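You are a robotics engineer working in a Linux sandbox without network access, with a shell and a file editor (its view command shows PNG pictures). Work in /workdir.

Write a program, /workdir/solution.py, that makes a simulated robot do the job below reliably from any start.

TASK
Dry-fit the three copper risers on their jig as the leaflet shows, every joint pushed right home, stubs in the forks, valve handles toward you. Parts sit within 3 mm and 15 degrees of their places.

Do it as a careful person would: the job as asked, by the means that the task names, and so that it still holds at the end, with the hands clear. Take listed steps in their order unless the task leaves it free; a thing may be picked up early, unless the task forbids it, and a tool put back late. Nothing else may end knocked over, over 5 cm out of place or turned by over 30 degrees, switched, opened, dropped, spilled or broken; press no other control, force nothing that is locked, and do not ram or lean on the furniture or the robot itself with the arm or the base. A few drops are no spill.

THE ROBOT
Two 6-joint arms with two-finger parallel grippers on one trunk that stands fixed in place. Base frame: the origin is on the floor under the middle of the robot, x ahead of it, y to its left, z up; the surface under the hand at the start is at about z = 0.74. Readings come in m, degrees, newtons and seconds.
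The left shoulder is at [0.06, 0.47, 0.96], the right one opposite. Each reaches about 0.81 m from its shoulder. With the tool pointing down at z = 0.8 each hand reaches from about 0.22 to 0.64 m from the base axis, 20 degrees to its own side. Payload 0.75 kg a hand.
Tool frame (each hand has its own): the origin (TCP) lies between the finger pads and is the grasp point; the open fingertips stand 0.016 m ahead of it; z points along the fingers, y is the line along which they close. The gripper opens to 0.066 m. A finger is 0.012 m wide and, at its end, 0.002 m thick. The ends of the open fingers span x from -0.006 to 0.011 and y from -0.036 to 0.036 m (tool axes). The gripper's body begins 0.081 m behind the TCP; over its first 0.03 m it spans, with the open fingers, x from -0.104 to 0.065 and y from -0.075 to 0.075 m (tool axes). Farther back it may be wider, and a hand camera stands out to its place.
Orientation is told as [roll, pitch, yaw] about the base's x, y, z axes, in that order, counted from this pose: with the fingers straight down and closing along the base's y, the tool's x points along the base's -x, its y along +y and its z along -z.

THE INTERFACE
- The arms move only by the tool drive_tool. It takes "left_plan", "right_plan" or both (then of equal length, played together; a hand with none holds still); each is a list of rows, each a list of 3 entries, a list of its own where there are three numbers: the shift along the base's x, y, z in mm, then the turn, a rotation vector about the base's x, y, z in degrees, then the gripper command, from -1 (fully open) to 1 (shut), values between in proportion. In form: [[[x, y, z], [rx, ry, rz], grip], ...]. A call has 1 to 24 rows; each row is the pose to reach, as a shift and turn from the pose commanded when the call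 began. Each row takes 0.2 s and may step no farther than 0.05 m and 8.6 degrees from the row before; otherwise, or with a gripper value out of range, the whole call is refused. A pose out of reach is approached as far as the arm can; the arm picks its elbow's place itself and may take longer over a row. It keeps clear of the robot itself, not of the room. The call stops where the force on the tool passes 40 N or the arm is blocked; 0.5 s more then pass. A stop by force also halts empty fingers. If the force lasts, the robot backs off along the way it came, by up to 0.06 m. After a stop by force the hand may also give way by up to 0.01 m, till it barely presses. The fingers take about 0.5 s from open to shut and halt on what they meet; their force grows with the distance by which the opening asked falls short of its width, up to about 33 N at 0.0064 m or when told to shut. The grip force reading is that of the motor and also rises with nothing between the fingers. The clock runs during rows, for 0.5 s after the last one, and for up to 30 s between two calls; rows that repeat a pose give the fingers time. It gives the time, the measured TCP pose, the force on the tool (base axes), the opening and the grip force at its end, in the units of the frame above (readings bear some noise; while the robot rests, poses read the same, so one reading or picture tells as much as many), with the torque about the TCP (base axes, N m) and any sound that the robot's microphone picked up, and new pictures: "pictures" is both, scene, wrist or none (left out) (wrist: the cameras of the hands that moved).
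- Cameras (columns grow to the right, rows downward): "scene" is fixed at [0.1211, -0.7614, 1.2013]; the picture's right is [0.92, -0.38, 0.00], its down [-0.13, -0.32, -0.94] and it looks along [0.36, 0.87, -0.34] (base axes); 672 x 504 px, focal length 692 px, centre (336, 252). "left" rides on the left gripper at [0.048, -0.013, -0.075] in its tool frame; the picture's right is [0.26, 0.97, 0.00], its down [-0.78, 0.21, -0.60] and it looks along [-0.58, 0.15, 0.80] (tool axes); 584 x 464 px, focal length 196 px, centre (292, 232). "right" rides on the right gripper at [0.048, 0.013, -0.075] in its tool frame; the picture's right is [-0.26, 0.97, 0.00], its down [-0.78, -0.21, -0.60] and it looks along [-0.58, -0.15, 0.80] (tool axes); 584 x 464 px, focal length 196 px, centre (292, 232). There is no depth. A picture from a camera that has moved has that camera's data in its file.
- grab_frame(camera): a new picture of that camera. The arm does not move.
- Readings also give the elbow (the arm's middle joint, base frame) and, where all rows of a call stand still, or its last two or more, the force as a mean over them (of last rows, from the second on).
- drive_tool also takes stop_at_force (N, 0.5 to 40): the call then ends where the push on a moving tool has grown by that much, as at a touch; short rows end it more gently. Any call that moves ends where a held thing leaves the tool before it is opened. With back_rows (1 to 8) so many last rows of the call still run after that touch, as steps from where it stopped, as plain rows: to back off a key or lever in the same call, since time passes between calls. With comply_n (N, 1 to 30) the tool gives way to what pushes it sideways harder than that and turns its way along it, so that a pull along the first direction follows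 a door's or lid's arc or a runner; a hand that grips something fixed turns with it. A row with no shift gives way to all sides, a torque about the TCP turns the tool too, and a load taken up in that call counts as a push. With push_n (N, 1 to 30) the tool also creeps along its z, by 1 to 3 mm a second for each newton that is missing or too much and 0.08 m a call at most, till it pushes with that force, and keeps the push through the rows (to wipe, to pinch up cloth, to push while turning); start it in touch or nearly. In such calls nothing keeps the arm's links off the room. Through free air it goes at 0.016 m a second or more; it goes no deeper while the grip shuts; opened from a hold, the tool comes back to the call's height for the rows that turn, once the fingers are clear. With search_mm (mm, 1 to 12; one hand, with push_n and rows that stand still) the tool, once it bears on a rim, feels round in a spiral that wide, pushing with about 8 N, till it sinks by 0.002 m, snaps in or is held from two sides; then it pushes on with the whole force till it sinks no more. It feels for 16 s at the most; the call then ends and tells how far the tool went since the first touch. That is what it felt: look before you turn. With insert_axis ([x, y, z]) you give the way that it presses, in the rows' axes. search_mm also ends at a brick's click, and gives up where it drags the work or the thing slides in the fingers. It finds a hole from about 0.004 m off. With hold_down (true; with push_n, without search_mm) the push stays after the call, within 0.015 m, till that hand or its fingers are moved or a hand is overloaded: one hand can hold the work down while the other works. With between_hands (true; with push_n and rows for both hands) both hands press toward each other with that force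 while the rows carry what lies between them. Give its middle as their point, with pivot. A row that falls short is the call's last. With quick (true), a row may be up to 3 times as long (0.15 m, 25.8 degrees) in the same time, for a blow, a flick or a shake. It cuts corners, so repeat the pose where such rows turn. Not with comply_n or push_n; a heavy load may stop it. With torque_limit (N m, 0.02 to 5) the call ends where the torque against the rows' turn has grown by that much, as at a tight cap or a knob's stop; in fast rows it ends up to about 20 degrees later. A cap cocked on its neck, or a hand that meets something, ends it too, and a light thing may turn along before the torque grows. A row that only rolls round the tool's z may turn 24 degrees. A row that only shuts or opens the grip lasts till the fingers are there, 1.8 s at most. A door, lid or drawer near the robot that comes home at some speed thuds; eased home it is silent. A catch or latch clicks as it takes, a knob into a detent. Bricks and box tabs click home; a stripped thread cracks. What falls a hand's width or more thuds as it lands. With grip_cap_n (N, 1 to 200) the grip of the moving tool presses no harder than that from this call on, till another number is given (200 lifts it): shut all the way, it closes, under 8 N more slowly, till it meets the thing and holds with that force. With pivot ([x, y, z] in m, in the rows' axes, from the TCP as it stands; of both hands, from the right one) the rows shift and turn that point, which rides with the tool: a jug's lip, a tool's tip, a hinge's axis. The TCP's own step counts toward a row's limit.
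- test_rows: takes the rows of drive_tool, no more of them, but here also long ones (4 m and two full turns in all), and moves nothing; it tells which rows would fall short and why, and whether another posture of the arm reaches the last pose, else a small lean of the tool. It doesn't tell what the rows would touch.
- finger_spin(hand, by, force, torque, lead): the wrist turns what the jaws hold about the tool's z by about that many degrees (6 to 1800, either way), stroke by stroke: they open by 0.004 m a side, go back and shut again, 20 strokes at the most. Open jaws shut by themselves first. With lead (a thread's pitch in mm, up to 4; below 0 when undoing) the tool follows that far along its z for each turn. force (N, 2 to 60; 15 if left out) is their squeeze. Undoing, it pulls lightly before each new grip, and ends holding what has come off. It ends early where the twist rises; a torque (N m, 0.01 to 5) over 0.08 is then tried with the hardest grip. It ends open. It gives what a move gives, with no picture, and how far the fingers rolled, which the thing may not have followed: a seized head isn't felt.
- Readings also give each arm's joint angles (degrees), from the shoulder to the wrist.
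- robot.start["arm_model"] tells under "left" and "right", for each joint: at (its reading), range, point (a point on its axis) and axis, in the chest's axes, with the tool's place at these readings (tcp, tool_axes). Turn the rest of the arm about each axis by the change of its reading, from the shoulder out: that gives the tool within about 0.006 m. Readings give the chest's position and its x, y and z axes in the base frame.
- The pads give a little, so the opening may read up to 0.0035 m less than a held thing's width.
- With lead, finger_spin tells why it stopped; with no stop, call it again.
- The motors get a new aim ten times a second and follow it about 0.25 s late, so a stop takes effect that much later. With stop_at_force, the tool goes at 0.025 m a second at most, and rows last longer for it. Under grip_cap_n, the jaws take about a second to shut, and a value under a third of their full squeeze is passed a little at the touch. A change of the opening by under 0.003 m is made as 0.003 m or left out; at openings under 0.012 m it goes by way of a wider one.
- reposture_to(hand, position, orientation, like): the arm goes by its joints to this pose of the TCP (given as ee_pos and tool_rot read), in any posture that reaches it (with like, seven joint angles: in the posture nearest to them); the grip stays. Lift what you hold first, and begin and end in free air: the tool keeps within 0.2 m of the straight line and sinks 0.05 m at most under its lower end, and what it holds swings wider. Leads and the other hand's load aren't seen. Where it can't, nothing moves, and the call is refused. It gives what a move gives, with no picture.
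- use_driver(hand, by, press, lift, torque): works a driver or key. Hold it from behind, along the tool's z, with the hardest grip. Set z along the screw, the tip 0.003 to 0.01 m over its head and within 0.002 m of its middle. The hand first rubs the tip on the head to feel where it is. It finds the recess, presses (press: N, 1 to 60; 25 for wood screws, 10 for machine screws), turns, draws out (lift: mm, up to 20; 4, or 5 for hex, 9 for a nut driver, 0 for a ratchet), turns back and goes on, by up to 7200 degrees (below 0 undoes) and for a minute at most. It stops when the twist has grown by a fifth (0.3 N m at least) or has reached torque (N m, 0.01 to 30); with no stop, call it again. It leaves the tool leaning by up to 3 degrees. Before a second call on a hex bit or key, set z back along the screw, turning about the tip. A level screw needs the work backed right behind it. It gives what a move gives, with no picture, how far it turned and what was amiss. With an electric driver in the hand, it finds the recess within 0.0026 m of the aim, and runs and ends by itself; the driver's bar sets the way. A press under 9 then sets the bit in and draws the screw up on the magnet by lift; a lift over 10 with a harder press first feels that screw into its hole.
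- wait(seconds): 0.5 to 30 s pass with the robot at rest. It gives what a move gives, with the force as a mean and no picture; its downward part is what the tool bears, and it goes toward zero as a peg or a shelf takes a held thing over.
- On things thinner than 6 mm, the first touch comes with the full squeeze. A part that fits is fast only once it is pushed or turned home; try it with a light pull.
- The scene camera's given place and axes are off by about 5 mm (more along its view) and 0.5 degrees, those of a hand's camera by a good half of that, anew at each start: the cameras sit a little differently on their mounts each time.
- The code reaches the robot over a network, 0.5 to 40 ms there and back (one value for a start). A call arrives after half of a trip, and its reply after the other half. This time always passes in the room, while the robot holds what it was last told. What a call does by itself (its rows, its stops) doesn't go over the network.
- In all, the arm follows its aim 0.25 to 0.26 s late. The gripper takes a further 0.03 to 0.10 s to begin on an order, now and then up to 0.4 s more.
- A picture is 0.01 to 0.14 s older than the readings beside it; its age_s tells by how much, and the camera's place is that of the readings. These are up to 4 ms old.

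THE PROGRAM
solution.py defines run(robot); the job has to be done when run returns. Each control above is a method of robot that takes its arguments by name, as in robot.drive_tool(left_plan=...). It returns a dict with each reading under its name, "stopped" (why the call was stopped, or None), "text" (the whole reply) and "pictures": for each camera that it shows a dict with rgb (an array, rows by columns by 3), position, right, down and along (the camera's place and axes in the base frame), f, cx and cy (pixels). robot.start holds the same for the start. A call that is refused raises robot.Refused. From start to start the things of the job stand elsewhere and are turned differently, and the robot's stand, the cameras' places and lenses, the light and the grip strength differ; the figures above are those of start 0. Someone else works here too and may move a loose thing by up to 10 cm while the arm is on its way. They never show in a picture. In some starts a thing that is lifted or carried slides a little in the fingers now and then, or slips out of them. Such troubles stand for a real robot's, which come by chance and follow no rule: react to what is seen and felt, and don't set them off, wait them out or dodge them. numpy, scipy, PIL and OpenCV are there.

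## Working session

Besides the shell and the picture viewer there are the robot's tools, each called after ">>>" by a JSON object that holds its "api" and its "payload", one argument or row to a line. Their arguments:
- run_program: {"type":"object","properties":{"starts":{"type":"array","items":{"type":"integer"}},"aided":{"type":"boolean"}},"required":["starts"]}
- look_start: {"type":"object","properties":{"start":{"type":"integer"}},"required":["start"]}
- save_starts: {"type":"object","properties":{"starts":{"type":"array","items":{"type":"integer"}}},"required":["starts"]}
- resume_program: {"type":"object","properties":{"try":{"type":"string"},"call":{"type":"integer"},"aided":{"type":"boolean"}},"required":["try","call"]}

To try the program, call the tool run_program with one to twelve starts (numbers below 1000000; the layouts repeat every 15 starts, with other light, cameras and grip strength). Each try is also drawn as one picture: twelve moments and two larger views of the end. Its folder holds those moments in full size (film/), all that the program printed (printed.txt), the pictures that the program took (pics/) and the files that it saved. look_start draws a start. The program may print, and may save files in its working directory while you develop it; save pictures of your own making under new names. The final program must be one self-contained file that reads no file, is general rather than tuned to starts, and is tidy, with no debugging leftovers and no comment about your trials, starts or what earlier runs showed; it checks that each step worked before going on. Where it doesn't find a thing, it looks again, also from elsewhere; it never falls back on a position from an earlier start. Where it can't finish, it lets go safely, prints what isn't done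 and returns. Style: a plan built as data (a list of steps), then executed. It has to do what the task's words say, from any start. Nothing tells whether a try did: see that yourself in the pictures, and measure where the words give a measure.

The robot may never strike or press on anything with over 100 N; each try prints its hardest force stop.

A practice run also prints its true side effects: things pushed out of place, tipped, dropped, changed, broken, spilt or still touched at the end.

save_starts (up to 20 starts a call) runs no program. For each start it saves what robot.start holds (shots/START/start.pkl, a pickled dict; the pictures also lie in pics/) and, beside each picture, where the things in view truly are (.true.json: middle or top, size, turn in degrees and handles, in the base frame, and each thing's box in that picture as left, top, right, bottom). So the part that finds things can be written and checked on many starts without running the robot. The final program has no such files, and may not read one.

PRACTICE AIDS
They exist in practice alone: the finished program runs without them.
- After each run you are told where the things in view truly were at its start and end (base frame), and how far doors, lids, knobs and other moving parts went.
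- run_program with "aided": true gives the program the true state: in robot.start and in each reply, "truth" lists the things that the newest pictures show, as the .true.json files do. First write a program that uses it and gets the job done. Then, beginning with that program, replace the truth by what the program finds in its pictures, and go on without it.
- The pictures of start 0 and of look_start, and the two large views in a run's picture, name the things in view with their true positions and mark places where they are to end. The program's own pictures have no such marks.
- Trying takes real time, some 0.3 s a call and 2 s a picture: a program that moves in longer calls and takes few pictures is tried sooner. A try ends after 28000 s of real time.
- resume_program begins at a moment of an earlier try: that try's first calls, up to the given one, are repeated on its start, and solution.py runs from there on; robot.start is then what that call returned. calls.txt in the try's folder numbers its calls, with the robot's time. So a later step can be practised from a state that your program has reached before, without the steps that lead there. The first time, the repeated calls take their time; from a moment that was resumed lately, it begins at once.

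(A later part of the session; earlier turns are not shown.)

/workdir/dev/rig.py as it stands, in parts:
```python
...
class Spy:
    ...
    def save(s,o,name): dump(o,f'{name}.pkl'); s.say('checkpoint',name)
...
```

```bash
cd /workdir; cat src/h_work.py
```

```text
# ---------------------------------------------------------------- handling parts

class Handler(Planner):
    """Takes loose parts and sets them down."""

    def sights(self, arm, part):
        """Correct a resting part's place by a look from close by. Tells whether it is there."""
        view = self.look(arm)
        find_handle([view], opaque(self.things()), part)
        share = fit([view], opaque(self.things()), {part: on_bench(part, 3)}, shaky=(0.01, 0.01))[part]
        there = share > 0.35 and view.mat_share(part) < 0.3
        if there and part.name == "cap":
            face_cap(view, part)
        return there

    def inspect(self, cap):
        """Look onto an end of a cap that may have tumbled, since its outline does not tell which end is open."""
        arm = self.left if cap.middle[1] > 0 else self.right
        self.park(self.other(arm))
        self.go(arm, *viewpoints(arm, cap.middle + ring(9 * MM), self.things(), opaque(self.things(cap)),
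                                 lambda way: 40 * (np.abs(way @ cap.T[:3, 2]) - 0.75) ** 2, (0.11, 0.25)))
        self.sights(arm, cap)

    def approach(self, arm, tool, opening):
        """Bring an empty hand to where it starts in on a part. If its jaws might meet something, they are set at rest."""
        self.park(self.other(arm))
        jaws = arm.movers(np.tile(arm.q, (6, 1)), np.linspace(arm.width, opening, 6))[1:3]
        if clearance(jaws, self.things(), 5 * MM).min() < 4 * MM:
            self.park(arm)
        self.set_jaws(arm, opening)
        self.errand = arm, tool
        self.go(arm, arm.solve(tool @ shift(-BACK_OFF * Z)))

    def bring(self, arm, visit):
        """Bring the held part to where its way in begins."""
        self.errand = arm, visit.tool
        self.go(arm, arm.solve(shift(visit.way[-1]) @ visit.pose @ inv(arm.grip)))

    def headroom(self, tool, opening):
        """How far the gripper is above the bench."""
        return lowest((inv(self.bench) @ tool)[None], opening)[0]

    def grip(self, arm, part, grasp, tool):
        """Shut the jaws on a part and check its width. A finger that meets the bench is kept lightly on it meanwhile."""
        width, room = part.shape.grasps.width[grasp], self.headroom(tool, arm.opening)
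        clear = shift((MM - room) * Z) @ tool if room < 0 else tool
        self.slide(arm, clear)
        self.settle(arm, clear, np.zeros(3), tool[:3, 2], 1.2 * MM, 1.5 * MM)
        if room < 0:
            self.push(arm, tool, Z, 1.5)
            self.set_jaws(arm, width + 4 * MM)
        self.set_jaws(arm, 0)
        if abs(arm.width - width) > 4.5 * MM:
            self.let_go(arm, width)
            raise Lost(part)
        arm.held, arm.grasp, arm.grip = part, grasp, inv(part.shape.grasps.tool[grasp])
        arm.gauge, arm.bias = arm.width, np.eye(4)

    def let_go(self, arm, width=0):
        arm.held = None
        self.ease(arm)
        self.set_jaws(arm, min(max(arm.width + 2 * MM, width) + GAPE, OPEN))
        self.slide(arm, arm.pose() @ shift(-BACK_OFF * Z))

    def take(self, part, move):
        """Pick a part up. One that holds fast is let go again."""
        arm, visit = move.arm, move.visits[0]
        part.T = visit.pose
        self.approach(arm, visit.tool, visit.opening)
        if not self.sights(arm, part):
            if part not in self.confirmed:
                raise Lost(part)
            part.T = visit.pose
        if norm(twist_between(visit.pose, part.T)[3:]) > 14 * DEG:
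            raise Trouble(f"the {part.name} is turned otherwise than the map had it")
        self.grip(arm, part, move.grasp, part.T @ inv(visit.pose) @ visit.tool)
        start = arm.pose()
        try:
            self.slide(arm, shift(visit.way[-1]) @ start)
        except Trouble:
            if arm.holds() and norm((arm.pose() - start)[:3, 3]) < 5 * MM:
                self.let_go(arm)
            raise

    def in_grip(self, arm, doubt):
        """Put a held part half way back to square between the pads, to be fitted from there. Gives its spread.

        A cap is too short to show its tilt, and too light to turn in the jaws.
        """
        part, tool = arm.held, arm.pose()
        part.T = tool @ twisted(np.eye(4), arm.slip() * (1, 0.5, 1, 0.5, 1, 0.5)) @ inv(part.shape.grasps.tool[arm.grasp])
        degrees = 0.5 if part.name == "cap" else np.multiply((1.2, 3, 1.2) if part.shape.round else (2, 3, 2), doubt)
        return spread(tool[:3, :3], np.multiply((2, 0.6, 2), doubt), degrees, tool[:3, 3] - part.T[:3, 3])

    def set_down(self, arm, visit):
        """Lower the held part till it bears lightly on the bench, and leave it there."""
        part, tool = arm.held, visit.pose @ inv(arm.grip)
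        self.bring(arm, visit)
        self.slide(arm, shift(5 * MM * Z) @ tool)
        self.push(arm, shift(-min(self.headroom(tool, 0), 2.5 * MM) * Z) @ tool, Z, 1.5)
        rest = shift((part.middle - apply(visit.pose, part.shape.middle)) * (1, 1, 0)) @ visit.pose
        self.let_go(arm)
        part.T = rest

    def stow(self, arm):
        """Set the held part down anywhere, as it is held."""
        merit = np.where(np.arange(len(arm.held.shape.grasps)) == arm.grasp, 0, np.inf)
        moves = [move for stage in self.stages(arm.held) if (move := choose_grasp([arm], [stage], merit))]
        if not moves:
            raise Trouble(f"there is no place to set the {arm.held.name} down")
        self.set_down(arm, min(moves, key=lambda move: move.cost).visits[0])

    def unblocked(self, part, move, chosen=(), visits=()):
        """The part and its move, or those of a part that has to be moved out of the way first."""
        chosen, visits = [*chosen, part], [*visits, *move.visits]
        for thing in (thing for visit in move.visits for thing in visit.blockers if thing not in chosen):
            if clearing := self.staging(thing, self.last_use(thing), shunned=visits):
                return self.unblocked(thing, clearing, chosen, visits)
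        return part, move

    def carry(self, part, move):
        self.take(part, move)
        self.set_down(move.arm, move.visits[1])

    def fetch(self, step):
        """Get a part for a step into a hand, held as the joint needs it. Gives the hand's move."""
        for _ in range(8):
            self.take_stock()
            wanted, move, direct = self.next_move(step)
            part, move = self.unblocked(wanted, move)
            if direct and part is wanted:
                self.take(part, move)
                return move
            self.carry(part, move)
        raise Trouble(f"the {step.part} does not come to hand")

    def roll_out(self, part):
        """Roll a lying part away from what it rests against, by a light stroke over its crest. Tells if a hand could."""
        ways, before = np.outer((1, -1), across(part.T)), part.middle
        rooms = clearance([(part.shape, shift(12 * MM * ways + 6 * MM * Z) @ part.T)], self.things(part), 3 * MM)
        way = ways[np.argmax(rooms - MM * ways[:, 0])]
        crest = before + part.shape.half[0] * Z + np.outer((0, -0.3, 0.3), part.shape.half[2] * part.T[:3, 2])
        touch = self.fingering(part, crest - 2 * MM * way, Z, np.arange(0, 360, 20), np.arange(10, 70, 10))
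        if not touch:
            return False
        arm, tool = touch
        self.approach(arm, tool, 0)
        if self.sights(arm, part):
            tool = shift(part.middle - before) @ tool
            self.slide(arm, shift(5 * MM * Z) @ tool)
            self.settle(arm, shift(5 * MM * Z) @ tool, FINGERTIP, Z, MM, 2 * MM)
            for drawn in (0, 4, 8, 12):
                self.push(arm, shift(drawn * MM * way - MM * Z) @ tool, Z, 1)
            self.slide(arm, shift(12 * MM * Z) @ arm.pose() @ shift(-BACK_OFF / 2 * Z), 6 * MM)
        return True


# ---------------------------------------------------------------- making joints

GAP, FORK, ROUNDS = 4 * MM, 48 * MM, 45
# With its elbow straighter than this, an arm is too unsteady to make a joint.
STRETCHED = 27 * DEG
SLIPPED = np.r_[np.full(3, 10 * MM), np.radians((20, 12, 20))]
ROCKING = ((0, 0), (2.5, 1), (-2.5, -1), (0, 2), (2.5, -2), (-2.5, 2), (0, -2), (2.5, 1), (-2.5, -1))
# How far a stub is left pushed back (mm) and dipped (degrees). An elbow holds its stub up only if it leans back.
POISE = {"cold": (1, 1), "hot": (1, 1), "return": (2.3, 1.5)}
# A valve's handle weighs its riser forward, so the arrester is left leaning back a little.
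COUNTERPOISE = np.array([0.6 * MM, 0, 0, 0, 0.5 * DEG, 0])
STIR = (0.5, 0.7, 0.7, 0.7, 0.5)
SPIRAL = (*np.linspace(0.5, 2.2, 13), 1.6, 0.8)


def apart(T, seat):
    """How far a part's end is out from its seat, and how far aside."""
    x, y, z = (inv(seat) @ T)[:3, 3]
    return z, np.hypot(x, y)


def progress(part, seat):
    out, aside = apart(part.T, seat)
    sunk = depth(part.name) - out
    return "entered" if sunk > 2.5 * MM and aside < max(3.5 * MM, 0.7 * sunk) else "outside"


class Fitter(Handler):
    """Joins a held part to its riser under the other hand's camera."""

    def side_view(self, arm, place, heights, eyes, things, screens, nearest, slant=0.15):
        """Bring a camera to where it sees a part at some heights from the side, across the lines of sight of other eyes."""
        probes = apply(place, np.vstack([ring(9 * MM, z) for z in heights]))
        sights = unit(np.reshape(eyes, (-1, 3)) - probes.mean(0))
        self.go(arm, *viewpoints(arm, probes, things, screens, lambda way: 4 * (way @ place[:3, 2] - slant) ** 2
                                 + 4 * ((way @ sights.T) ** 2).sum(1), (nearest, 0.3)))

    def watch(self, arm, step, visit, spent=()):
        """Post the other hand's camera at a joint, clear of all that the holding hand is to do there."""
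        part, seat = arm.held, visit.pose
        tool = seat @ inv(arm.grip)
        stops = [arm.things(arm.solve(T)) for T in (shift(visit.way[1]) @ tool, tool, tool @ shift(-BACK_OFF * Z))]
        self.side_view(self.other(arm), seat, (6 * MM, 24 * MM), [apply(tool, EYE), *spent],
                       self.things() + sum(stops, arm.things()) + [Thing(part.name, part.shape, seat)],
                       opaque(self.things(part, self.mounted[step.below])) + stops[0], 0.09)

    def on_riser(self, key, doubt):
        """Put a mounted part at its place, to be fitted from there. Gives its spread, with `doubt` along x, y and z."""
        part = self.mounted[key]
        part.T = self.places[key]
        if part.name == "flange":
            return spread(np.eye(3), 0.3, 0.2)
        spin = 0.1 if part.shape.spins_freely(part.T) else 4
        return spread(np.eye(3), doubt, (2, 3, spin), part.middle - part.T[:3, 3])

    def measure(self, arm, step, pose, doubt):
        """Fit the held part and the one that takes it in both cameras. Gives the seat, as the holding arm counts it."""
        part, base = arm.held, self.mounted[step.below]
        views = [self.look(arm), self.look(self.other(arm))]
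        loose = {base: self.on_riser(step.below, (3.5 if is_level(pose) else 1.5, 1.5, 1)), part: self.in_grip(arm, doubt)}
        believed = views[0].T
        views[0].T = twisted(believed, 0.6 * twist_between(believed, inv(arm.bias) @ believed))
        part.T = views[0].T @ inv(believed) @ part.T
        shares = fit(views, opaque(self.things()), loose, [thing for thing in self.landmarks if thing is not base])
        socket = base.T @ outlet(step.base, step.part)
        if step.part == "cap" and progress(part, socket) == "entered":
            part.T = frame(swing(part.T[:3, 2], socket[:3, 2]) @ part.T[:3, :3], apply(socket, apart(part.T, socket)[0] * Z))
            sliding = spread(part.T[:3, :3], (0.4, 0.4, 2), 1.5)
            shares |= fit(views, opaque(self.things()), {part: sliding}, shaky=(0.01, 0.01))
        arm.bias = believed @ inv(views[0].T)
        part.T = arm.bias @ part.T
        arm.grip = inv(arm.pose()) @ part.T
        if shares[base] < 0.35 or shares[part] < 0.3:
            return None
        mouth, axis = apply(socket, depth(step.part) * Z), pose[:3, 2]
        if step.part == "long tube":
            fork = apply(self.places[step.riser, "flange"], -FORK * X)
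            axis = unit(unit((fork - mouth) * (1, 1, 0)) + 2 * DEG * Z)
        elif step.part == "cap":
            axis = base.T[:3, 2]
        return arm.bias @ frame(swing(pose[:3, 2], axis) @ pose[:3, :3], mouth - depth(step.part) * axis)

    def hover(self, arm, seat, out, lift=0):
        """Hold the part so far out from its seat."""
        T = shift(lift * Z) @ seat @ shift(out * Z) @ inv(arm.grip)
        if norm(twist_between(arm.pose(), T) / np.repeat((10 * MM, 4 * DEG), 3)) > 1:
            self.slide(arm, T, 6 * MM)
        self.settle(arm, T, arm.grip[:3, 3], seat[:3, 2], 1.2 * MM, 2 * MM)
        if norm((arm.held.T - T @ arm.grip)[:3, 3]) > 6 * MM:
            self.ease(arm)
            raise Trouble("something is in the way at the joint")

    def advance(self, arm, seat, out, force, radii=()):
        """Push the held part on till it is so far out from its seat. Tells how far out it is."""
        self.push(arm, seat @ shift(out * Z) @ inv(arm.grip), seat[:3, 2], force, radii)
        return apart(arm.held.T, seat)[0]

    def peck(self, arm, seat, place, firm):
        """Try the part in the mouth; on a firm mouth, feel round for it. Tells whether it seems to have gone in."""
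        mouth = depth(arm.held.name)
        plunge = max(6 * MM - apart(place, seat)[0], 3.5 * MM) if is_level(seat) else (2 if firm else 4.5) * MM
        self.hover(arm, seat, mouth + GAP)
        out = self.advance(arm, seat, mouth - min(plunge, 6 * MM), 0.5)
        if firm and out > mouth - 2.5 * MM:
            out = self.advance(arm, seat, mouth - 2 * MM, 2.5, SPIRAL)
        return out < mouth - 2.5 * MM

    def press_down(self, arm, step, seat, place):
        """Push an entered part, and all under it, to the bottom of their sockets."""
        seat = seat @ shift(min(apart(place, seat)[0] + MM, 0) * Z)
        if self.advance(arm, seat, MM, 2, STIR) < 6 * MM:
            self.advance(arm, seat, -0.5 * MM, 5, STIR)
        self.lay(arm, step, place)

    def press_in(self, arm, step, place, pushes):
        """Rock an entered stub or cap in by short steps till the riser, leaning back, yields no more; then right it."""
        side, pitch = across(place), 0.5 if step.part == "cap" else 3
        out, drift, stalls = apart(arm.held.T, place)[0], 0, 0
        for yaw, nod in ROCKING[:pushes]:
            line = twisted(place, np.r_[-drift * side, (yaw * Z + (pitch + nod) * side) * DEG])
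            self.advance(arm, line, out - 3.5 * MM, 2.5, STIR)
            before, out = out, apart(arm.held.T, place)[0]
            drift = np.clip(drift + 0.5 * (arm.held.T - place)[:3, 3] @ side, -3 * MM, 3 * MM)
            stalls = (stalls + 1) * (before - out < 0.8 * MM)
            if out < -6 * MM or stalls > 2 * (out > -3.5 * MM):
                break
        self.lay(arm, step, place, max(out + 4 * MM, 0))
< truncated lines 287-297 >
..., free=False)
            if norm((arm.held.T - rest)[:3, 3]) < MM:
                return

    def join(self, arm, step, visit, doubt):
        """Measure and act by turns till the held part is pressed home. When that drags on, watch from elsewhere.

        Tells how the part was last seen: home, entered or outside.
        """
        mouth, level, state = depth(step.part), is_level(visit.pose), progress(arm.held, visit.pose)
        rest, skew, spent, stale, presses, watches, setbacks = None, np.zeros(3), [], np.inf, 0, 0, 0
        for left in reversed(range(ROUNDS)):
            if setbacks > 7:
                break
            try:
                if stale > 6 and watches < 6:
                    watches, doubt = watches + 1, max(doubt, 1.5)
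                    self.watch(arm, step, visit, spent)
                    spent, stale = spent[-1:] + [self.other(arm).camera()[:3, 3]], 0
                seat = self.measure(arm, step, visit.pose, doubt)
                if seat is None:
                    doubt, stale, setbacks = 3, stale + 4, setbacks + 1
                    continue
                (out, aside), place, state = apart(arm.held.T, seat), arm.bias @ visit.pose, progress(arm.held, seat)
                doubt, stale, setbacks = 1, stale + 1, max(setbacks - 0.5, 0)
                if state == "entered" and presses and out < 1.5 * MM:
                    if level or apart(arm.held.T, place)[1] > MM:
                        self.lay(arm, step, place)
                    return "home"
                if not left or state == "entered" and presses > 5 or (np.abs(arm.slip()) > SLIPPED).any():
                    break
                if state == "outside" and not arm.solve(seat @ shift(mouth * Z) @ inv(arm.grip))[2] > STRETCHED:
                    break
                if state == "entered" and (presses != 2 or step.part != "long tube"):
                    presses, stale = presses + 1, stale - (not presses)
                    if level:
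                        doubtful = step.part == "long tube" and out > mouth - 4 * MM
                        self.press_in(arm, step, place, 2 if doubtful else len(ROCKING))
                    else:
                        self.press_down(arm, step, seat if rest is None else rest, place)
                elif out < mouth + MM:
                    miss = np.cross(np.cross(seat[:3, 2], (arm.held.T - seat)[:3, 3]), seat[:3, 2]) * (1, 1, 0)
                    skew = np.clip(skew - 0.5 * miss * (aside < 2 * MM), -MM, MM)
                    self.hover(arm, seat if rest is None else rest, mouth + GAP)
                elif aside > 2.5 * MM or out > mouth + 2.5 * GAP:
                    if step.part == "long tube" and aside > 10 * MM:
                        self.hover(arm, seat, mouth + GAP, 17 * MM)
                    self.hover(arm, seat, mouth + GAP)
                else:
                    rest, presses = seat, 0
                    any(self.peck(arm, shift(skew) @ seat, place, step.base == "flange") for _ in range(1 if level else 3))
            except Trouble as trouble:
                if not arm.holds():
                    raise
                self.report("Trouble:", trouble)
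                setbacks += 2.5
        return state

    def withdraw(self, arm, visit):
        """Draw the held part out of its joint, and out of the fork."""
        if apart(arm.held.T, visit.pose)[1] < 15 * MM:
            for offset in visit.way[1:]:
                self.slide(arm, shift(offset) @ visit.pose @ inv(arm.grip), 6 * MM, free=False)

    def fault(self, step, views):
        """Fit a mounted part and the one that takes it. Tells if it is gone, amiss, or a cap that slid out; else None."""
        part, base, place = self.mounted[step.key], self.mounted[step.below], self.places[step.key]
        loose = {base: self.on_riser(step.below, (1.5, 1.5, 1)), part: self.on_riser(step.key, 1.5 + np.abs(place[:3, 2]))}
        share = 1
        find_handle(views, opaque(self.things()), part)
        for _ in range(3):
            if share < 0.5:
                part.T = base.T @ outlet(step.base, step.part)
            share = fit(views, opaque(self.things()), loose, [thing for thing in self.landmarks if thing is not base])[part]
        if step.part == "cap" and any(is_open_end(view, part.T) for view in views):
            return "gone"
        if share < 0.4:
            part.T = place
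            return "amiss"
        if step.part == "cap" and apart(part.T, place)[0] > 1.6 * MM:
            return "out"
        turned = 0 if part.shape.round else abs(twist_between(place, part.T)[5])
        astray = norm(part.middle - apply(place, part.shape.middle))
        out = apart(part.T, base.T @ outlet(step.base, step.part))[0]
        if max(out, astray) > 2.2 * MM or turned > (8 if "valve" in part.name else 4) * DEG:
            return "amiss"
        return None

    def look_over(self, step):
        """New pictures of a mounted part's joint, one from each hand."""
        part, views = self.mounted[step.key], []
        for arm in self.arms:
            self.park(self.other(arm))
            self.side_view(arm, self.places[step.key], (6 * MM, 24 * MM, 2 * part.shape.middle[2]),
                           [view.eye for view in views], self.things(), opaque(self.things(part, self.mounted[step.below])),
                           0.12, 0.6 if step.part == "cap" and not views else 0.15)
            views.append(self.look(arm))
        return views

    def fasten(self, arm, step, visit, doubt=1.5):
        """Join the held part and let go of it. Tells whether it is seen to sit right.

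        When joining fails, a part that may be in its joint is left there. Another is drawn back.
        """
        part, state = arm.held, None
        with suppress(Trouble):
            state = self.join(arm, step, visit, doubt)
            if state == "outside":
                self.withdraw(arm, visit)
        if state == "outside" and progress(part, visit.pose) == "outside":
            raise Unjoined(f"the {step} does not go in")
        self.loose.remove(part)
        self.mounted[step.key] = part
        self.let_go(arm)
        return state == "home" and not self.fault(step, [self.look(arm), self.look(self.other(arm))])

    def push_home(self, step):
        """Push a cap and its stub back home with the shut fingertips, in short steps, till the pictures show them there."""
        cap, place = self.mounted[step.key], self.places[step.key]
        self.mounted[step.below].T = self.places[step.below]
        touch = self.fingering(cap, [apply(cap.T, TOPS["cap"] * MM * Z)], cap.T[:3, 2], (-20, 0, 20), (50, 60, 70))
        if not touch:
            raise Trouble(f"no hand can get at the {step}")
        (arm, tool), axis = touch, place[:3, 2]
        self.park(*self.arms)
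        self.set_jaws(arm, 0)
        self.go(arm, arm.solve(shift(25 * MM * axis) @ tool))
        pushing = arm.things(arm.solve(tool))
        self.side_view(self.other(arm), place, (0, 14 * MM), [apply(tool, EYE)], self.things() + arm.things() + pushing,
                       opaque(self.things(cap, self.mounted[step.below])) + pushing, 0.09)
        gap, least = 5 * MM, -apart(cap.T, place)[0] - 5 * MM
        self.slide(arm, shift(gap * axis) @ tool, 6 * MM)
        while gap > least:
            self.fault(step, [self.look(arm), self.look(self.other(arm))])
            if apart(cap.T, place)[0] < 0.8 * MM:
                break
            gap -= 1.2 * MM
            self.push(arm, shift(gap * axis) @ tool, axis, 0.5)
        self.slide(arm, shift(25 * MM * axis) @ arm.pose(), 6 * MM)


# ---------------------------------------------------------------- the whole job

TRIES = {"survey": 3, "tow": 8, "make_room": 15, "mount": 14, "review": 8, "refit": 3, "nudge": 3}


class Job(Fitter):
    """Works through the agenda. A task may give further tasks, which are done before the rest."""

    def tow(self):
        """Draw a standing valve that no hand can take to where one can, by a tube put into its socket."""
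        valve = next((part for part in self.loose if "valve" in part.name and not is_level(part.T)
                      and not choose_grasp(self.arms, [self.source(part)], part.shape.carrying)), None)
        if not valve:
            return []
        step = Step("tow bar", "bench", valve.name)
        self.places |= {step.below: valve.T, step.key: valve.T @ outlet(step.base, step.part)}
        tube, move, haul = self.towing(valve, step)
        part, move = self.unblocked(tube, move)
        if part is not tube:
            self.carry(part, move)
            return [("tow",)]
        arm, visit = move.arm, move.visits[1]
        self.take(tube, move)
        self.bring(arm, visit)
        self.mounted[step.below] = valve
        try:
            if self.join(arm, step, visit, 1.5) != "outside":
                self.park(self.other(arm))
                self.slide(arm, shift(2.5 * MM * Z) @ arm.pose(), 3 * MM)
                self.slide(arm, shift(haul) @ arm.pose(), 4 * MM, free=False)
                valve.T = shift(haul) @ valve.T
            self.slide(arm, shift(28 * MM * Z) @ arm.pose(), 4 * MM, free=False)
        finally:
            del self.mounted[step.below]
        self.recover(Lost(valve))
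        return [("tow",)]

    def make_room(self):
        """Free the parts that have rolled into a corner, and move those that the risers would shut in."""
        for part in [part for part in self.loose if part.shape.round and is_level(part.T)]:
            if not choose_grasp(self.arms, [self.source(part)], part.shape.carrying) and self.roll_out(part):
                self.recover(Lost(part))
                return [("make_room",)]
        for wanted in [part for part in self.loose if self.crowds_jig(part)]:
            while self.crowds_jig(wanted) and self.shut_in(wanted) and (move := self.staging(wanted, self.last_use(wanted))):
                self.carry(*self.unblocked(wanted, move))
        return []

    def mount(self, step):
        if step.key in self.mounted:
            return [("review", step)]
        move = self.fetch(step)
        self.bring(move.arm, move.visits[1])
        return [] if self.fasten(move.arm, step, move.visits[1]) else [("review", step)]

    def remount(self, step):
        self.mounted.pop(step.key, None)
        return reviews(*step.below) + [("mount", step), ("review", step)]

    def review(self, step):
        """Look at a mounted part anew. A fault counts when two pairs of pictures show it."""
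        faults = []
        while step.key in self.mounted and len(set(faults)) == len(faults):
            faults.append(self.fault(step, self.look_over(step)))
            if not faults[-1]:
                return []
        if step.key not in self.mounted or faults[-1] == "gone":
            return self.remount(step)
        return [("nudge" if faults[-1] == "out" else "refit", step)]

    def nudge(self, step):
        """Push a cap home, and see that the riser's top has stayed put."""
        self.push_home(step)
        return reviews(step.riser, *["arrester"] * ((step.riser, "arrester") in self.mounted), "cap")

    def refit(self, step):
        """Take hold of a mounted part again, turn it to face the right way, and seat it."""
        if step.key not in self.mounted:
            return self.remount(step)
        part, place = self.mounted[step.key], self.places[step.key]
        spins = [0] if part.shape.round else [twist_between(place, part.T)[5], 0]
        move = choose_grasp(self.arms, [self.target(part, step, spin=spin) for spin in spins], part.shape.joining)
        if not move:
            raise Trouble(f"no hand can get at the {step}")
        arm, now, then = move.arm, move.visits[0], move.visits[-1]
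        self.approach(arm, now.tool, now.opening)
        try:
            self.grip(arm, part, move.grasp, part.T @ inv(place @ frame(turn(2, spins[0]))) @ now.tool)
        except Lost:
            return self.remount(step)
        with suppress(Trouble):
            if abs(spins[0]) > 8 * DEG:
                self.lay(arm, step, place)
        self.loose.append(self.mounted.pop(step.key))
        self.fasten(arm, step, then, 3)
        return [("review", step)]

    def recover(self, trouble):
        """Note a snag, empty the hands, and look for the parts whose places are no longer known."""
        if self.errand:
            self.snags.append(self.errand)
        lost = [trouble.part] if isinstance(trouble, Lost) and trouble.part in self.loose else []
        for arm in self.arms:
            if arm.held and not arm.holds():
                lost.append(arm.held)
                arm.held = None
        self.loose = [part for part in self.loose if part not in lost]
        known = self.things(*(arm.held for arm in self.arms))
        for arm in self.arms:
            if arm.held:
                self.stow(arm)
        if lost or isinstance(trouble, Missing):
            self.search(near=lost[0].middle if lost else None)
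            self.confirmed = [part for part in self.loose for old in lost if norm(part.middle - old.middle) < 8 * MM]
        for cap in (part for part in self.loose if part.name == "cap" and part not in known):
            with suppress(Trouble):
                self.inspect(cap)

    def work(self, agenda):
        """Do the tasks in turn, recovering and trying again when one goes wrong. Gives those that are not done."""
        agenda, tried, skipped, trouble = list(agenda), Counter(), [], None
        while agenda:
            task = action, *steps = agenda[0]
            tried[task] += 1
            if tried[task] > TRIES[action]:
                if action in ("survey", "mount"):
                    break
                del agenda[0]
                skipped += [task] if steps else []
                continue
            try:
                if trouble:
                    self.recover(trouble)
                self.errand = None
                self.report(*task)
                agenda[:1], trouble = getattr(self, action)(*steps) or [], None
            except Trouble as new:
                self.report("Trouble:", new)
                trouble = new
                if isinstance(trouble, Unjoined):
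                    agenda[:0] = reviews(*steps[0].below)
                elif action == "mount":
                    agenda[:0] = [("make_room",)]
        return skipped + agenda

    def leave(self):
        """Set down what is held, and bring both hands clear of the work."""
        for _ in range(4):
            try:
                self.recover(None)
                return self.park(*self.arms)
            except Trouble as trouble:
                self.report("Trouble:", trouble)


def run(robot):
    job = Job(robot)
    undone = job.work(AGENDA)
    job.leave()
    for task in undone:
        print("Not done:", *task)
    if not undone:
        print("All three risers are fitted and checked.")
```

```bash
cd /workdir; cut -c1-230 runs/059_start4/exp.txt | sed -n 1,60p | grep -v "^  " ; echo; cut -c1-400 runs/059_start5/exp.txt | head -8; cat runs/059_start5/calls.txt | tail -14 | cut -c1-250
```

```text
[68 186s] search done, missing [] ['long[672, -166, 744]', 'long[416, -107, 744]', 'long[468, -184, 745]', 'cap[495, -82, 744]', 'cap[322, 133, 744]', 'tee[367, -204, 745]', 'elbo[472, 2, 744]', 'cap[425, 16, 744]', 'tee[380, 173,
[68 186s] == survey jig [604.43   3.51 753.79] missing [] clock 168 cpu 25 mem 445
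[68 187s] take cap@[-282, 131] R c1.3 hold[0, 0, 11] d12 az91/t50/r0 > az90/t40/r-180
[72 194s]   sight True 0.71 [ 0.1 -0.2  0.1] [-0.  0. -0.] [322.2 132.5 744.2] cap(314,130,747 t0 y-131)
[75 201s]   width 0.0168
[82 222s]   set down
[82 223s] take cap@[-231, -20] L c4.3 hold[0, 0, 4] d12 az-90/t40/r180 > az50/t50/r-0
[87 236s]   sight True 0.54 [ 1.8 -0.3 -0. ] [-0.  0. -3.] [375.2 -17.7 745. ] cap(367,-19,749 t90 y-1)
[90 242s]   width 0.0168
[96 254s]   set down
[96 254s] RECOVER the cap is not where it was []
[106 276s] search done, missing [] ['long[672, -166, 744]', 'long[416, -107, 744]', 'long[468, -184, 745]', 'cap[495, -82, 744]', 'tee[367, -204, 745]', 'elbo[472, 2, 744]', 'cap[425, 16, 744]', 'tee[380, 173, 744]', 'blue[421, 94
[108 280s]   sight True 0.61 [-0.1  1.3 15.1] [180.   1.   0.] [372.2 252.2 743.8] cap(364,249,747 t180 y-83)
[108 280s] INSPECTED [ 0.   -0.01 -1.  ] -0.7543093036599856
[108 280s] == recovered, missing [] clock 267 cpu 31 mem 445
[108 280s] FOUND (array([372.18, 252.18, 743.83]), array([ 0.  ,  0.01, -1.  ])) ['cap(485,-85,747 t0 y32)', 'cap(364,249,747 t180 y-83)', 'cap(416,14,747 t0 y6)']
[108 283s] take cap@[-231, 250] L c8.6 hold[0, 0, 8] d12 az80/t40/r180 > az-100/t50/r-0
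[111 291s]   sight False 0.02 [-1.3  1.7  0. ] [-0. -0. -0.] [371.  254.  743.9] cap(317,183,747 t180 y-84)
[116 297s] TROUBLE the cap is not where it was
[116 297s] RECOVER the cap is not where it was ['again', 'fetch', 'carry', 'take', 'grip']
[169 471s] search done, missing ['cap'] ['long[672, -166, 744]', 'long[416, -107, 744]', 'long[468, -184, 745]', 'othe[495, -82, 744]', 'tee[367, -204, 745]', 'elbo[472, 2, 744]', 'othe[425, 16, 744]', 'tee[380, 173, 744]', 'blue[
[171 476s]   sight True 0.60 [ -0.5  -0.2 -15.1] [-180.   -1.    1.] [323.2 185.2 742.6] cap(317,183,747 t180 y-84)
[171 476s] INSPECTED [0. 0. 1.] 0.7897368635623536
[174 491s]   sight False 0.29 [ 0.4 -1.3 -0.1] [-0. -0. -2.] [670.8 -42.7 744.2] cap(485,-85,747 t0 y32)
[174 491s] INSPECTED [ 0.55 -0.84  0.  ] 0.6664520197863136
[174 491s] == recovered, missing ['cap'] clock 461 cpu 73 mem 482
[174 492s] take cap@[-280, 183] R c2.5 hold[0, 0, 11] d12 az91/t50/r0 > az7/t40/r-171
[177 499s]   sight True 0.73 [0.9 2.9 0.2] [-0. -0.  0.] [324.  188.  743.4] cap(317,183,747 t180 y-84)
[180 506s]   width 0.0166
[182 512s] HELD [0] [-167.51 -306.35   59.41] [ 85.52  69.53 -13.21] cap(416,14,747 t0 y6)
[182 513s] Traceback (most recent call last):

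[68 186s] search done, missing [] ['long[682, -160, 750]', 'elbo[481, 58, 749]', 'cap[449, -37, 748]', 'cap[428, -183, 748]', 'tee[417, -128, 748]', 'tee[424, 133, 749]', 'arre[388, 339, 780]', 'cap[518, 312, 749]', 'red [484, -95, 765]', 'long[530, -137, 755]', 'blue[400, 28, 765]', 'long[594, -135, 756]', 'shor[464, 331, 762]', 'medi[556, 272, 779]', 'arre[714, 250, 782]', 'shor[422, 233, 762]',
[68 186s] == survey jig [648.21  55.94 759.71] missing [] clock 172 cpu 24 mem 451
[68 189s] take blue valve@[-249, -26] L c1.7 hold[0, 0, 43] d12 az16/t50/r-1 > az-79/t43/r154
[72 198s]   sight True 0.60 [0.2 0.7 0.1] [ 0.  0. -2.] [400.3  28.5 765.4] 
[77 205s] Traceback (most recent call last):
  File "/workdir/dev/trial.py", line 74, in trial
    try: body(j)
         ~~~~^^^
64 146.4 s grab_frame
65 151.0 s drive_tool
66 156.1 s drive_tool
67 156.1 s grab_frame
68 172.2 s drive_tool
69 175.9 s drive_tool
70 181.6 s drive_tool
71 182.6 s drive_tool
72 182.6 s grab_frame
73 185.9 s drive_tool
74 187.1 s drive_tool
75 188.2 s drive_tool
76 189.4 s drive_tool
77 192.1 s drive_tool
```

```bash
cd /workdir; python3 -c "
from PIL import Image
import glob
fs=sorted(glob.glob('runs/059_start4/*_s.jpg'))+['runs/059_start4/0182_held.jpg','runs/059_start5/0072_s.jpg']
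ims=[Image.open(f).convert('RGB') for f in fs]
print([(f,i.size) for f,i in zip(fs,ims)])
W=400
ims=[i.resize((W,int(W*i.size[1]/i.size[0]))) for i in ims]
H=max(i.size[1] for i in ims)
m=Image.new('RGB',(W*3,H*3))
for k,i in enumerate(ims): m.paste(i,(k%3*W,k//3*H))
m.save('tmp/m.png')"
```

```text
[('runs/059_start4/0072_s.jpg', (600, 600)), ('runs/059_start4/0087_s.jpg', (600, 600)), ('runs/059_start4/0108_s.jpg', (600, 600)), ('runs/059_start4/0111_s.jpg', (600, 600)), ('runs/059_start4/0171_s.jpg', (600, 600)), ('runs/059_start4/0174_s.jpg', (600, 600)), ('runs/059_start4/0177_s.jpg', (600, 600)), ('runs/059_start4/0182_held.jpg', (750, 750)), ('runs/059_start5/0072_s.jpg', (600, 600))]
```

View /workdir/tmp/m.png

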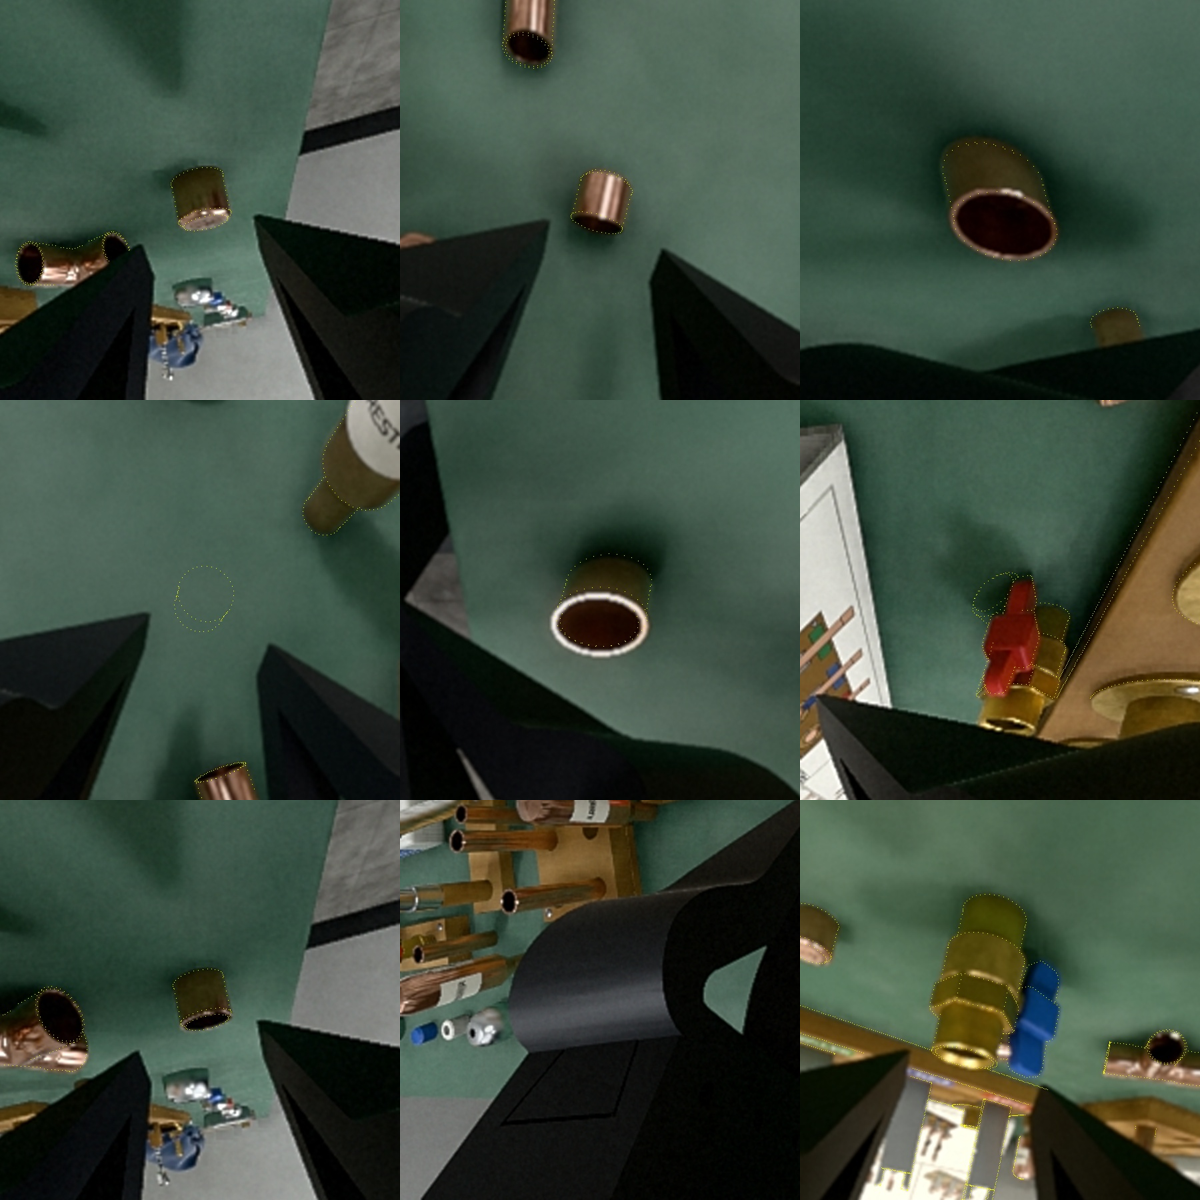

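```bash
cd /workdir; grep -n "def is_open_end" -A32 src/d_vision.py; sed -n 1,70p src/d_vision.py | grep -n "class View" -A70 | head -90; ls runs/059_start4/pics | tail -8; ls runs/059_start4/fits | head; ls tmp/*.py | tr '\n' ' '
```

```text
173:def is_open_end(view, T):
174-    """Whether a picture shows a dark bore where a cap at T has its face; None if it does not look onto that face."""
175-    face, side = (view.pixels(apply(T, ring(radius * MM, z * MM))) for radius, z in ((2, 14), (6, 4)))
176-    if unit(view.eye - T[:3, 3]) @ T[:3, 2] < 0.25 or not sample(view.unscreened, face).all():
177-        return None
178-    return sample(view.rgb, face).mean() < 0.22 * sample(view.rgb, side).mean()
179-
180-
181-def face_cap(view, cap):
182-    """Turn a cap end for end if a picture that looks well onto one of its ends shows it to be the other."""
183-    flipped, slant = cap.T @ end_for_end(TOPS["cap"]), unit(view.eye - cap.middle) @ cap.T[:3, 2]
184-    near, far = (cap.T, flipped) if slant > 0 else (flipped, cap.T)
185-    if abs(slant) > 0.55 and (is_open := is_open_end(view, near)) is not None:
186-        cap.T = far if is_open else near
187-
188-
189-def handle_colours(views, valve):
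190-    """How much of a valve's handle shows as blue and as red in the pictures."""
191-    points = apply(valve.T, valve.shape.solids[-1].surface(4 * MM))
192-    colours = np.vstack([sample(view.colours, view.pixels(points))[view.frames(points)] for view in views])
193-    _, redness, warmth = (np.log(colours) @ TONES).T
194-    return {name: shown.sum() / (len(shown) + 1)
195-            for name, shown in (("blue valve", warmth < -0.35), ("red valve", redness > 0.9))}
196-
197-
198-def find_handle(views, things, part):
199-    """Turn a valve about its axis to where it best matches the pictures: its body alone matches in any turn."""
200-    start, tries = part.T, []
201-    for angle in np.arange(-60, 61, 20) * DEG if "valve" in part.name else ():
202-        part.T = start @ frame(turn(2, angle))
203-        share = fit(views, things, {part: spread(np.eye(3), 2, (2, 2, 6))}, shaky=(0.01, 0.01))[part]
204-        spin = twist_between(start, part.T)[3:] @ start[:3, 2]
205-        tries.append((share + 0.3 * handle_colours(views, part)[part.name] - 0.08 * abs(spin), spin))
22:class View:
23-    """A hand camera's picture, where it was taken from, and the parts of the robot that stood in it."""
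24-
25-    def __init__(self, picture, arm, other):
26-        self.rgb, self.focus, self.centre = picture["rgb"], picture["f"], np.array([picture["cx"], picture["cy"]]) - 0.5
27-        self.arm, self.counted, self.T = arm, arm.counted, arm.camera()
28-        self.screens = arm.things()[1:3] + other.things()
29-
30-    @cached_property
31-    def colours(self):
32-        return cv2.GaussianBlur(self.rgb.astype(np.float32), (0, 0), 0.6) + 20
33-
34-    @property
35-    def tones(self):
36-        return np.log(self.colours) @ TONES
37-
38-    @property
39-    def eye(self):
40-        return self.T[:3, 3]
41-
42-    def pixels(self, points):
43-        return project(self.T, self.focus, points) + self.centre
44-
45-    def frames(self, points):
46-        return (np.abs(project(self.T, self.focus, points)) < self.centre - 4).all(-1)
47-
48-    def covered(self, things):
49-        """The pixels that show these things."""
50-        mask = np.zeros(self.rgb.shape[:2], np.uint8)
51-        for thing in things:
52-            for solid in thing.shape.solids:
53-                corners = apply(thing.T, solid.corners)
54-                if (apply(inv(self.T), corners)[:, 2] > 5 * MM).all():
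55-                    cv2.fillConvexPoly(mask, cv2.convexHull(self.pixels(corners).clip(-3e4, 3e4).astype(np.int32)), 1)
56-        return mask
57-
58-    @cached_property
59-    def unscreened(self):
60-        return 1 - cv2.dilate(self.covered(self.screens), np.ones((7, 7)))
61-
62-    def mat_share(self, part):
63-        """How much of a part's place in the picture has the green of the bare mat."""
64-        _, redness, warmth = (np.log(self.colours[self.covered([part]) * self.unscreened > 0]) @ TONES).T
65-        return ((redness < -0.15) & (warmth > -0.25)).sum() / (len(redness) + 20)
66-
67-    def like_most(self, mask, near, far):
68-        """How much each pixel is like the usual colour within a mask."""
69-        if mask.sum() < 200:
70-            return np.zeros(mask.shape, np.float32)
208_left.json
208_left.png
211_right.json
211_right.png
215_right.json
215_right.png
220_right.json
220_right.png
0072_sights.pkl
0087_sights.pkl
0108_sights.pkl
0111_sights.pkl
0171_sights.pkl
0174_sights.pkl
0177_sights.pkl
tmp/a.py tmp/a1.py tmp/a2.py tmp/a3.py tmp/a4.py tmp/bias.py tmp/c1.py tmp/calls.py tmp/capst.py tmp/carry.py tmp/cat.py tmp/cm.py tmp/cp.py tmp/creep.py tmp/cst.py tmp/d1.py tmp/d2.py tmp/d3.py tmp/d_vision_old.py tmp/drop.py tmp/drop2.py tmp/drops.py tmp/e.py tmp/e1.py tmp/e2.py tmp/e3.py tmp/e4.py tmp/e41.py tmp/e42.py tmp/e43.py tmp/e5.py tmp/e6.py tmp/el.py tmp/ev.py tmp/ev2.py tmp/ev3.py tmp/ev4.py tmp/f1.py tmp/f2.py tmp/far.py tmp/ff.py tmp/fin.py tmp/fin2.py tmp/final_053.py tmp/final_056.py tmp/fs.py tmp/full.py tmp/g8.py tmp/g9.py tmp/hist.py tmp/ik1.py tmp/ik2.py tmp/ik3.py tmp/ik4.py tmp/ik5.py tmp/l1.py tmp/l2.py tmp/lg.py tmp/lst.py tmp/lt.py tmp/m1.py tmp/m2.py tmp/m3.py tmp/moved.py tmp/nud.py tmp/nud2.py tmp/o1.py tmp/o2.py tmp/o3.py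 tmp/o4.py tmp/o5.py tmp/p1.py tmp/p2.py tmp/p3.py tmp/p4.py tmp/p5.py tmp/p6.py tmp/p7.py tmp/p8.py tmp/pa.py tmp/pecks.py tmp/pl.py tmp/r1.py tmp/r2.py tmp/r3.py tmp/r4.py tmp/r5.py tmp/r6.py tmp/refit.py tmp/rel.py tmp/ret.py tmp/rf2.py tmp/rib.py tmp/ro.py tmp/rp.py tmp/s1.py tmp/seq.py tmp/seq2.py tmp/shares.py tmp/slp.py tmp/sol_048.py tmp/st.py tmp/st2.py tmp/stops.py tmp/sweep.py tmp/sweep2.py tmp/t1.py tmp/t10.py tmp/t11.py tmp/t12.py tmp/t13.py tmp/t2.py tmp/t3.py tmp/t4.py tmp/t5.py tmp/t6.py tmp/t7.py tmp/t8.py tmp/t9.py tmp/top.py tmp/tr.py tmp/track.py tmp/u1.py tmp/u2.py tmp/u3.py tmp/u4.py tmp/u5.py tmp/v1.py tmp/v10.py tmp/v102.py tmp/v2.py tmp/v3.py tmp/v4.py tmp/v5.py tmp/v6.py tmp/v7.py tmp/v8.py tmp/v9.py tmp/vt2.py tmp/vturn.py tmp/w1.py tmp/w2.py tmp/w3.py tmp/w4.py tmp/when.py 
```

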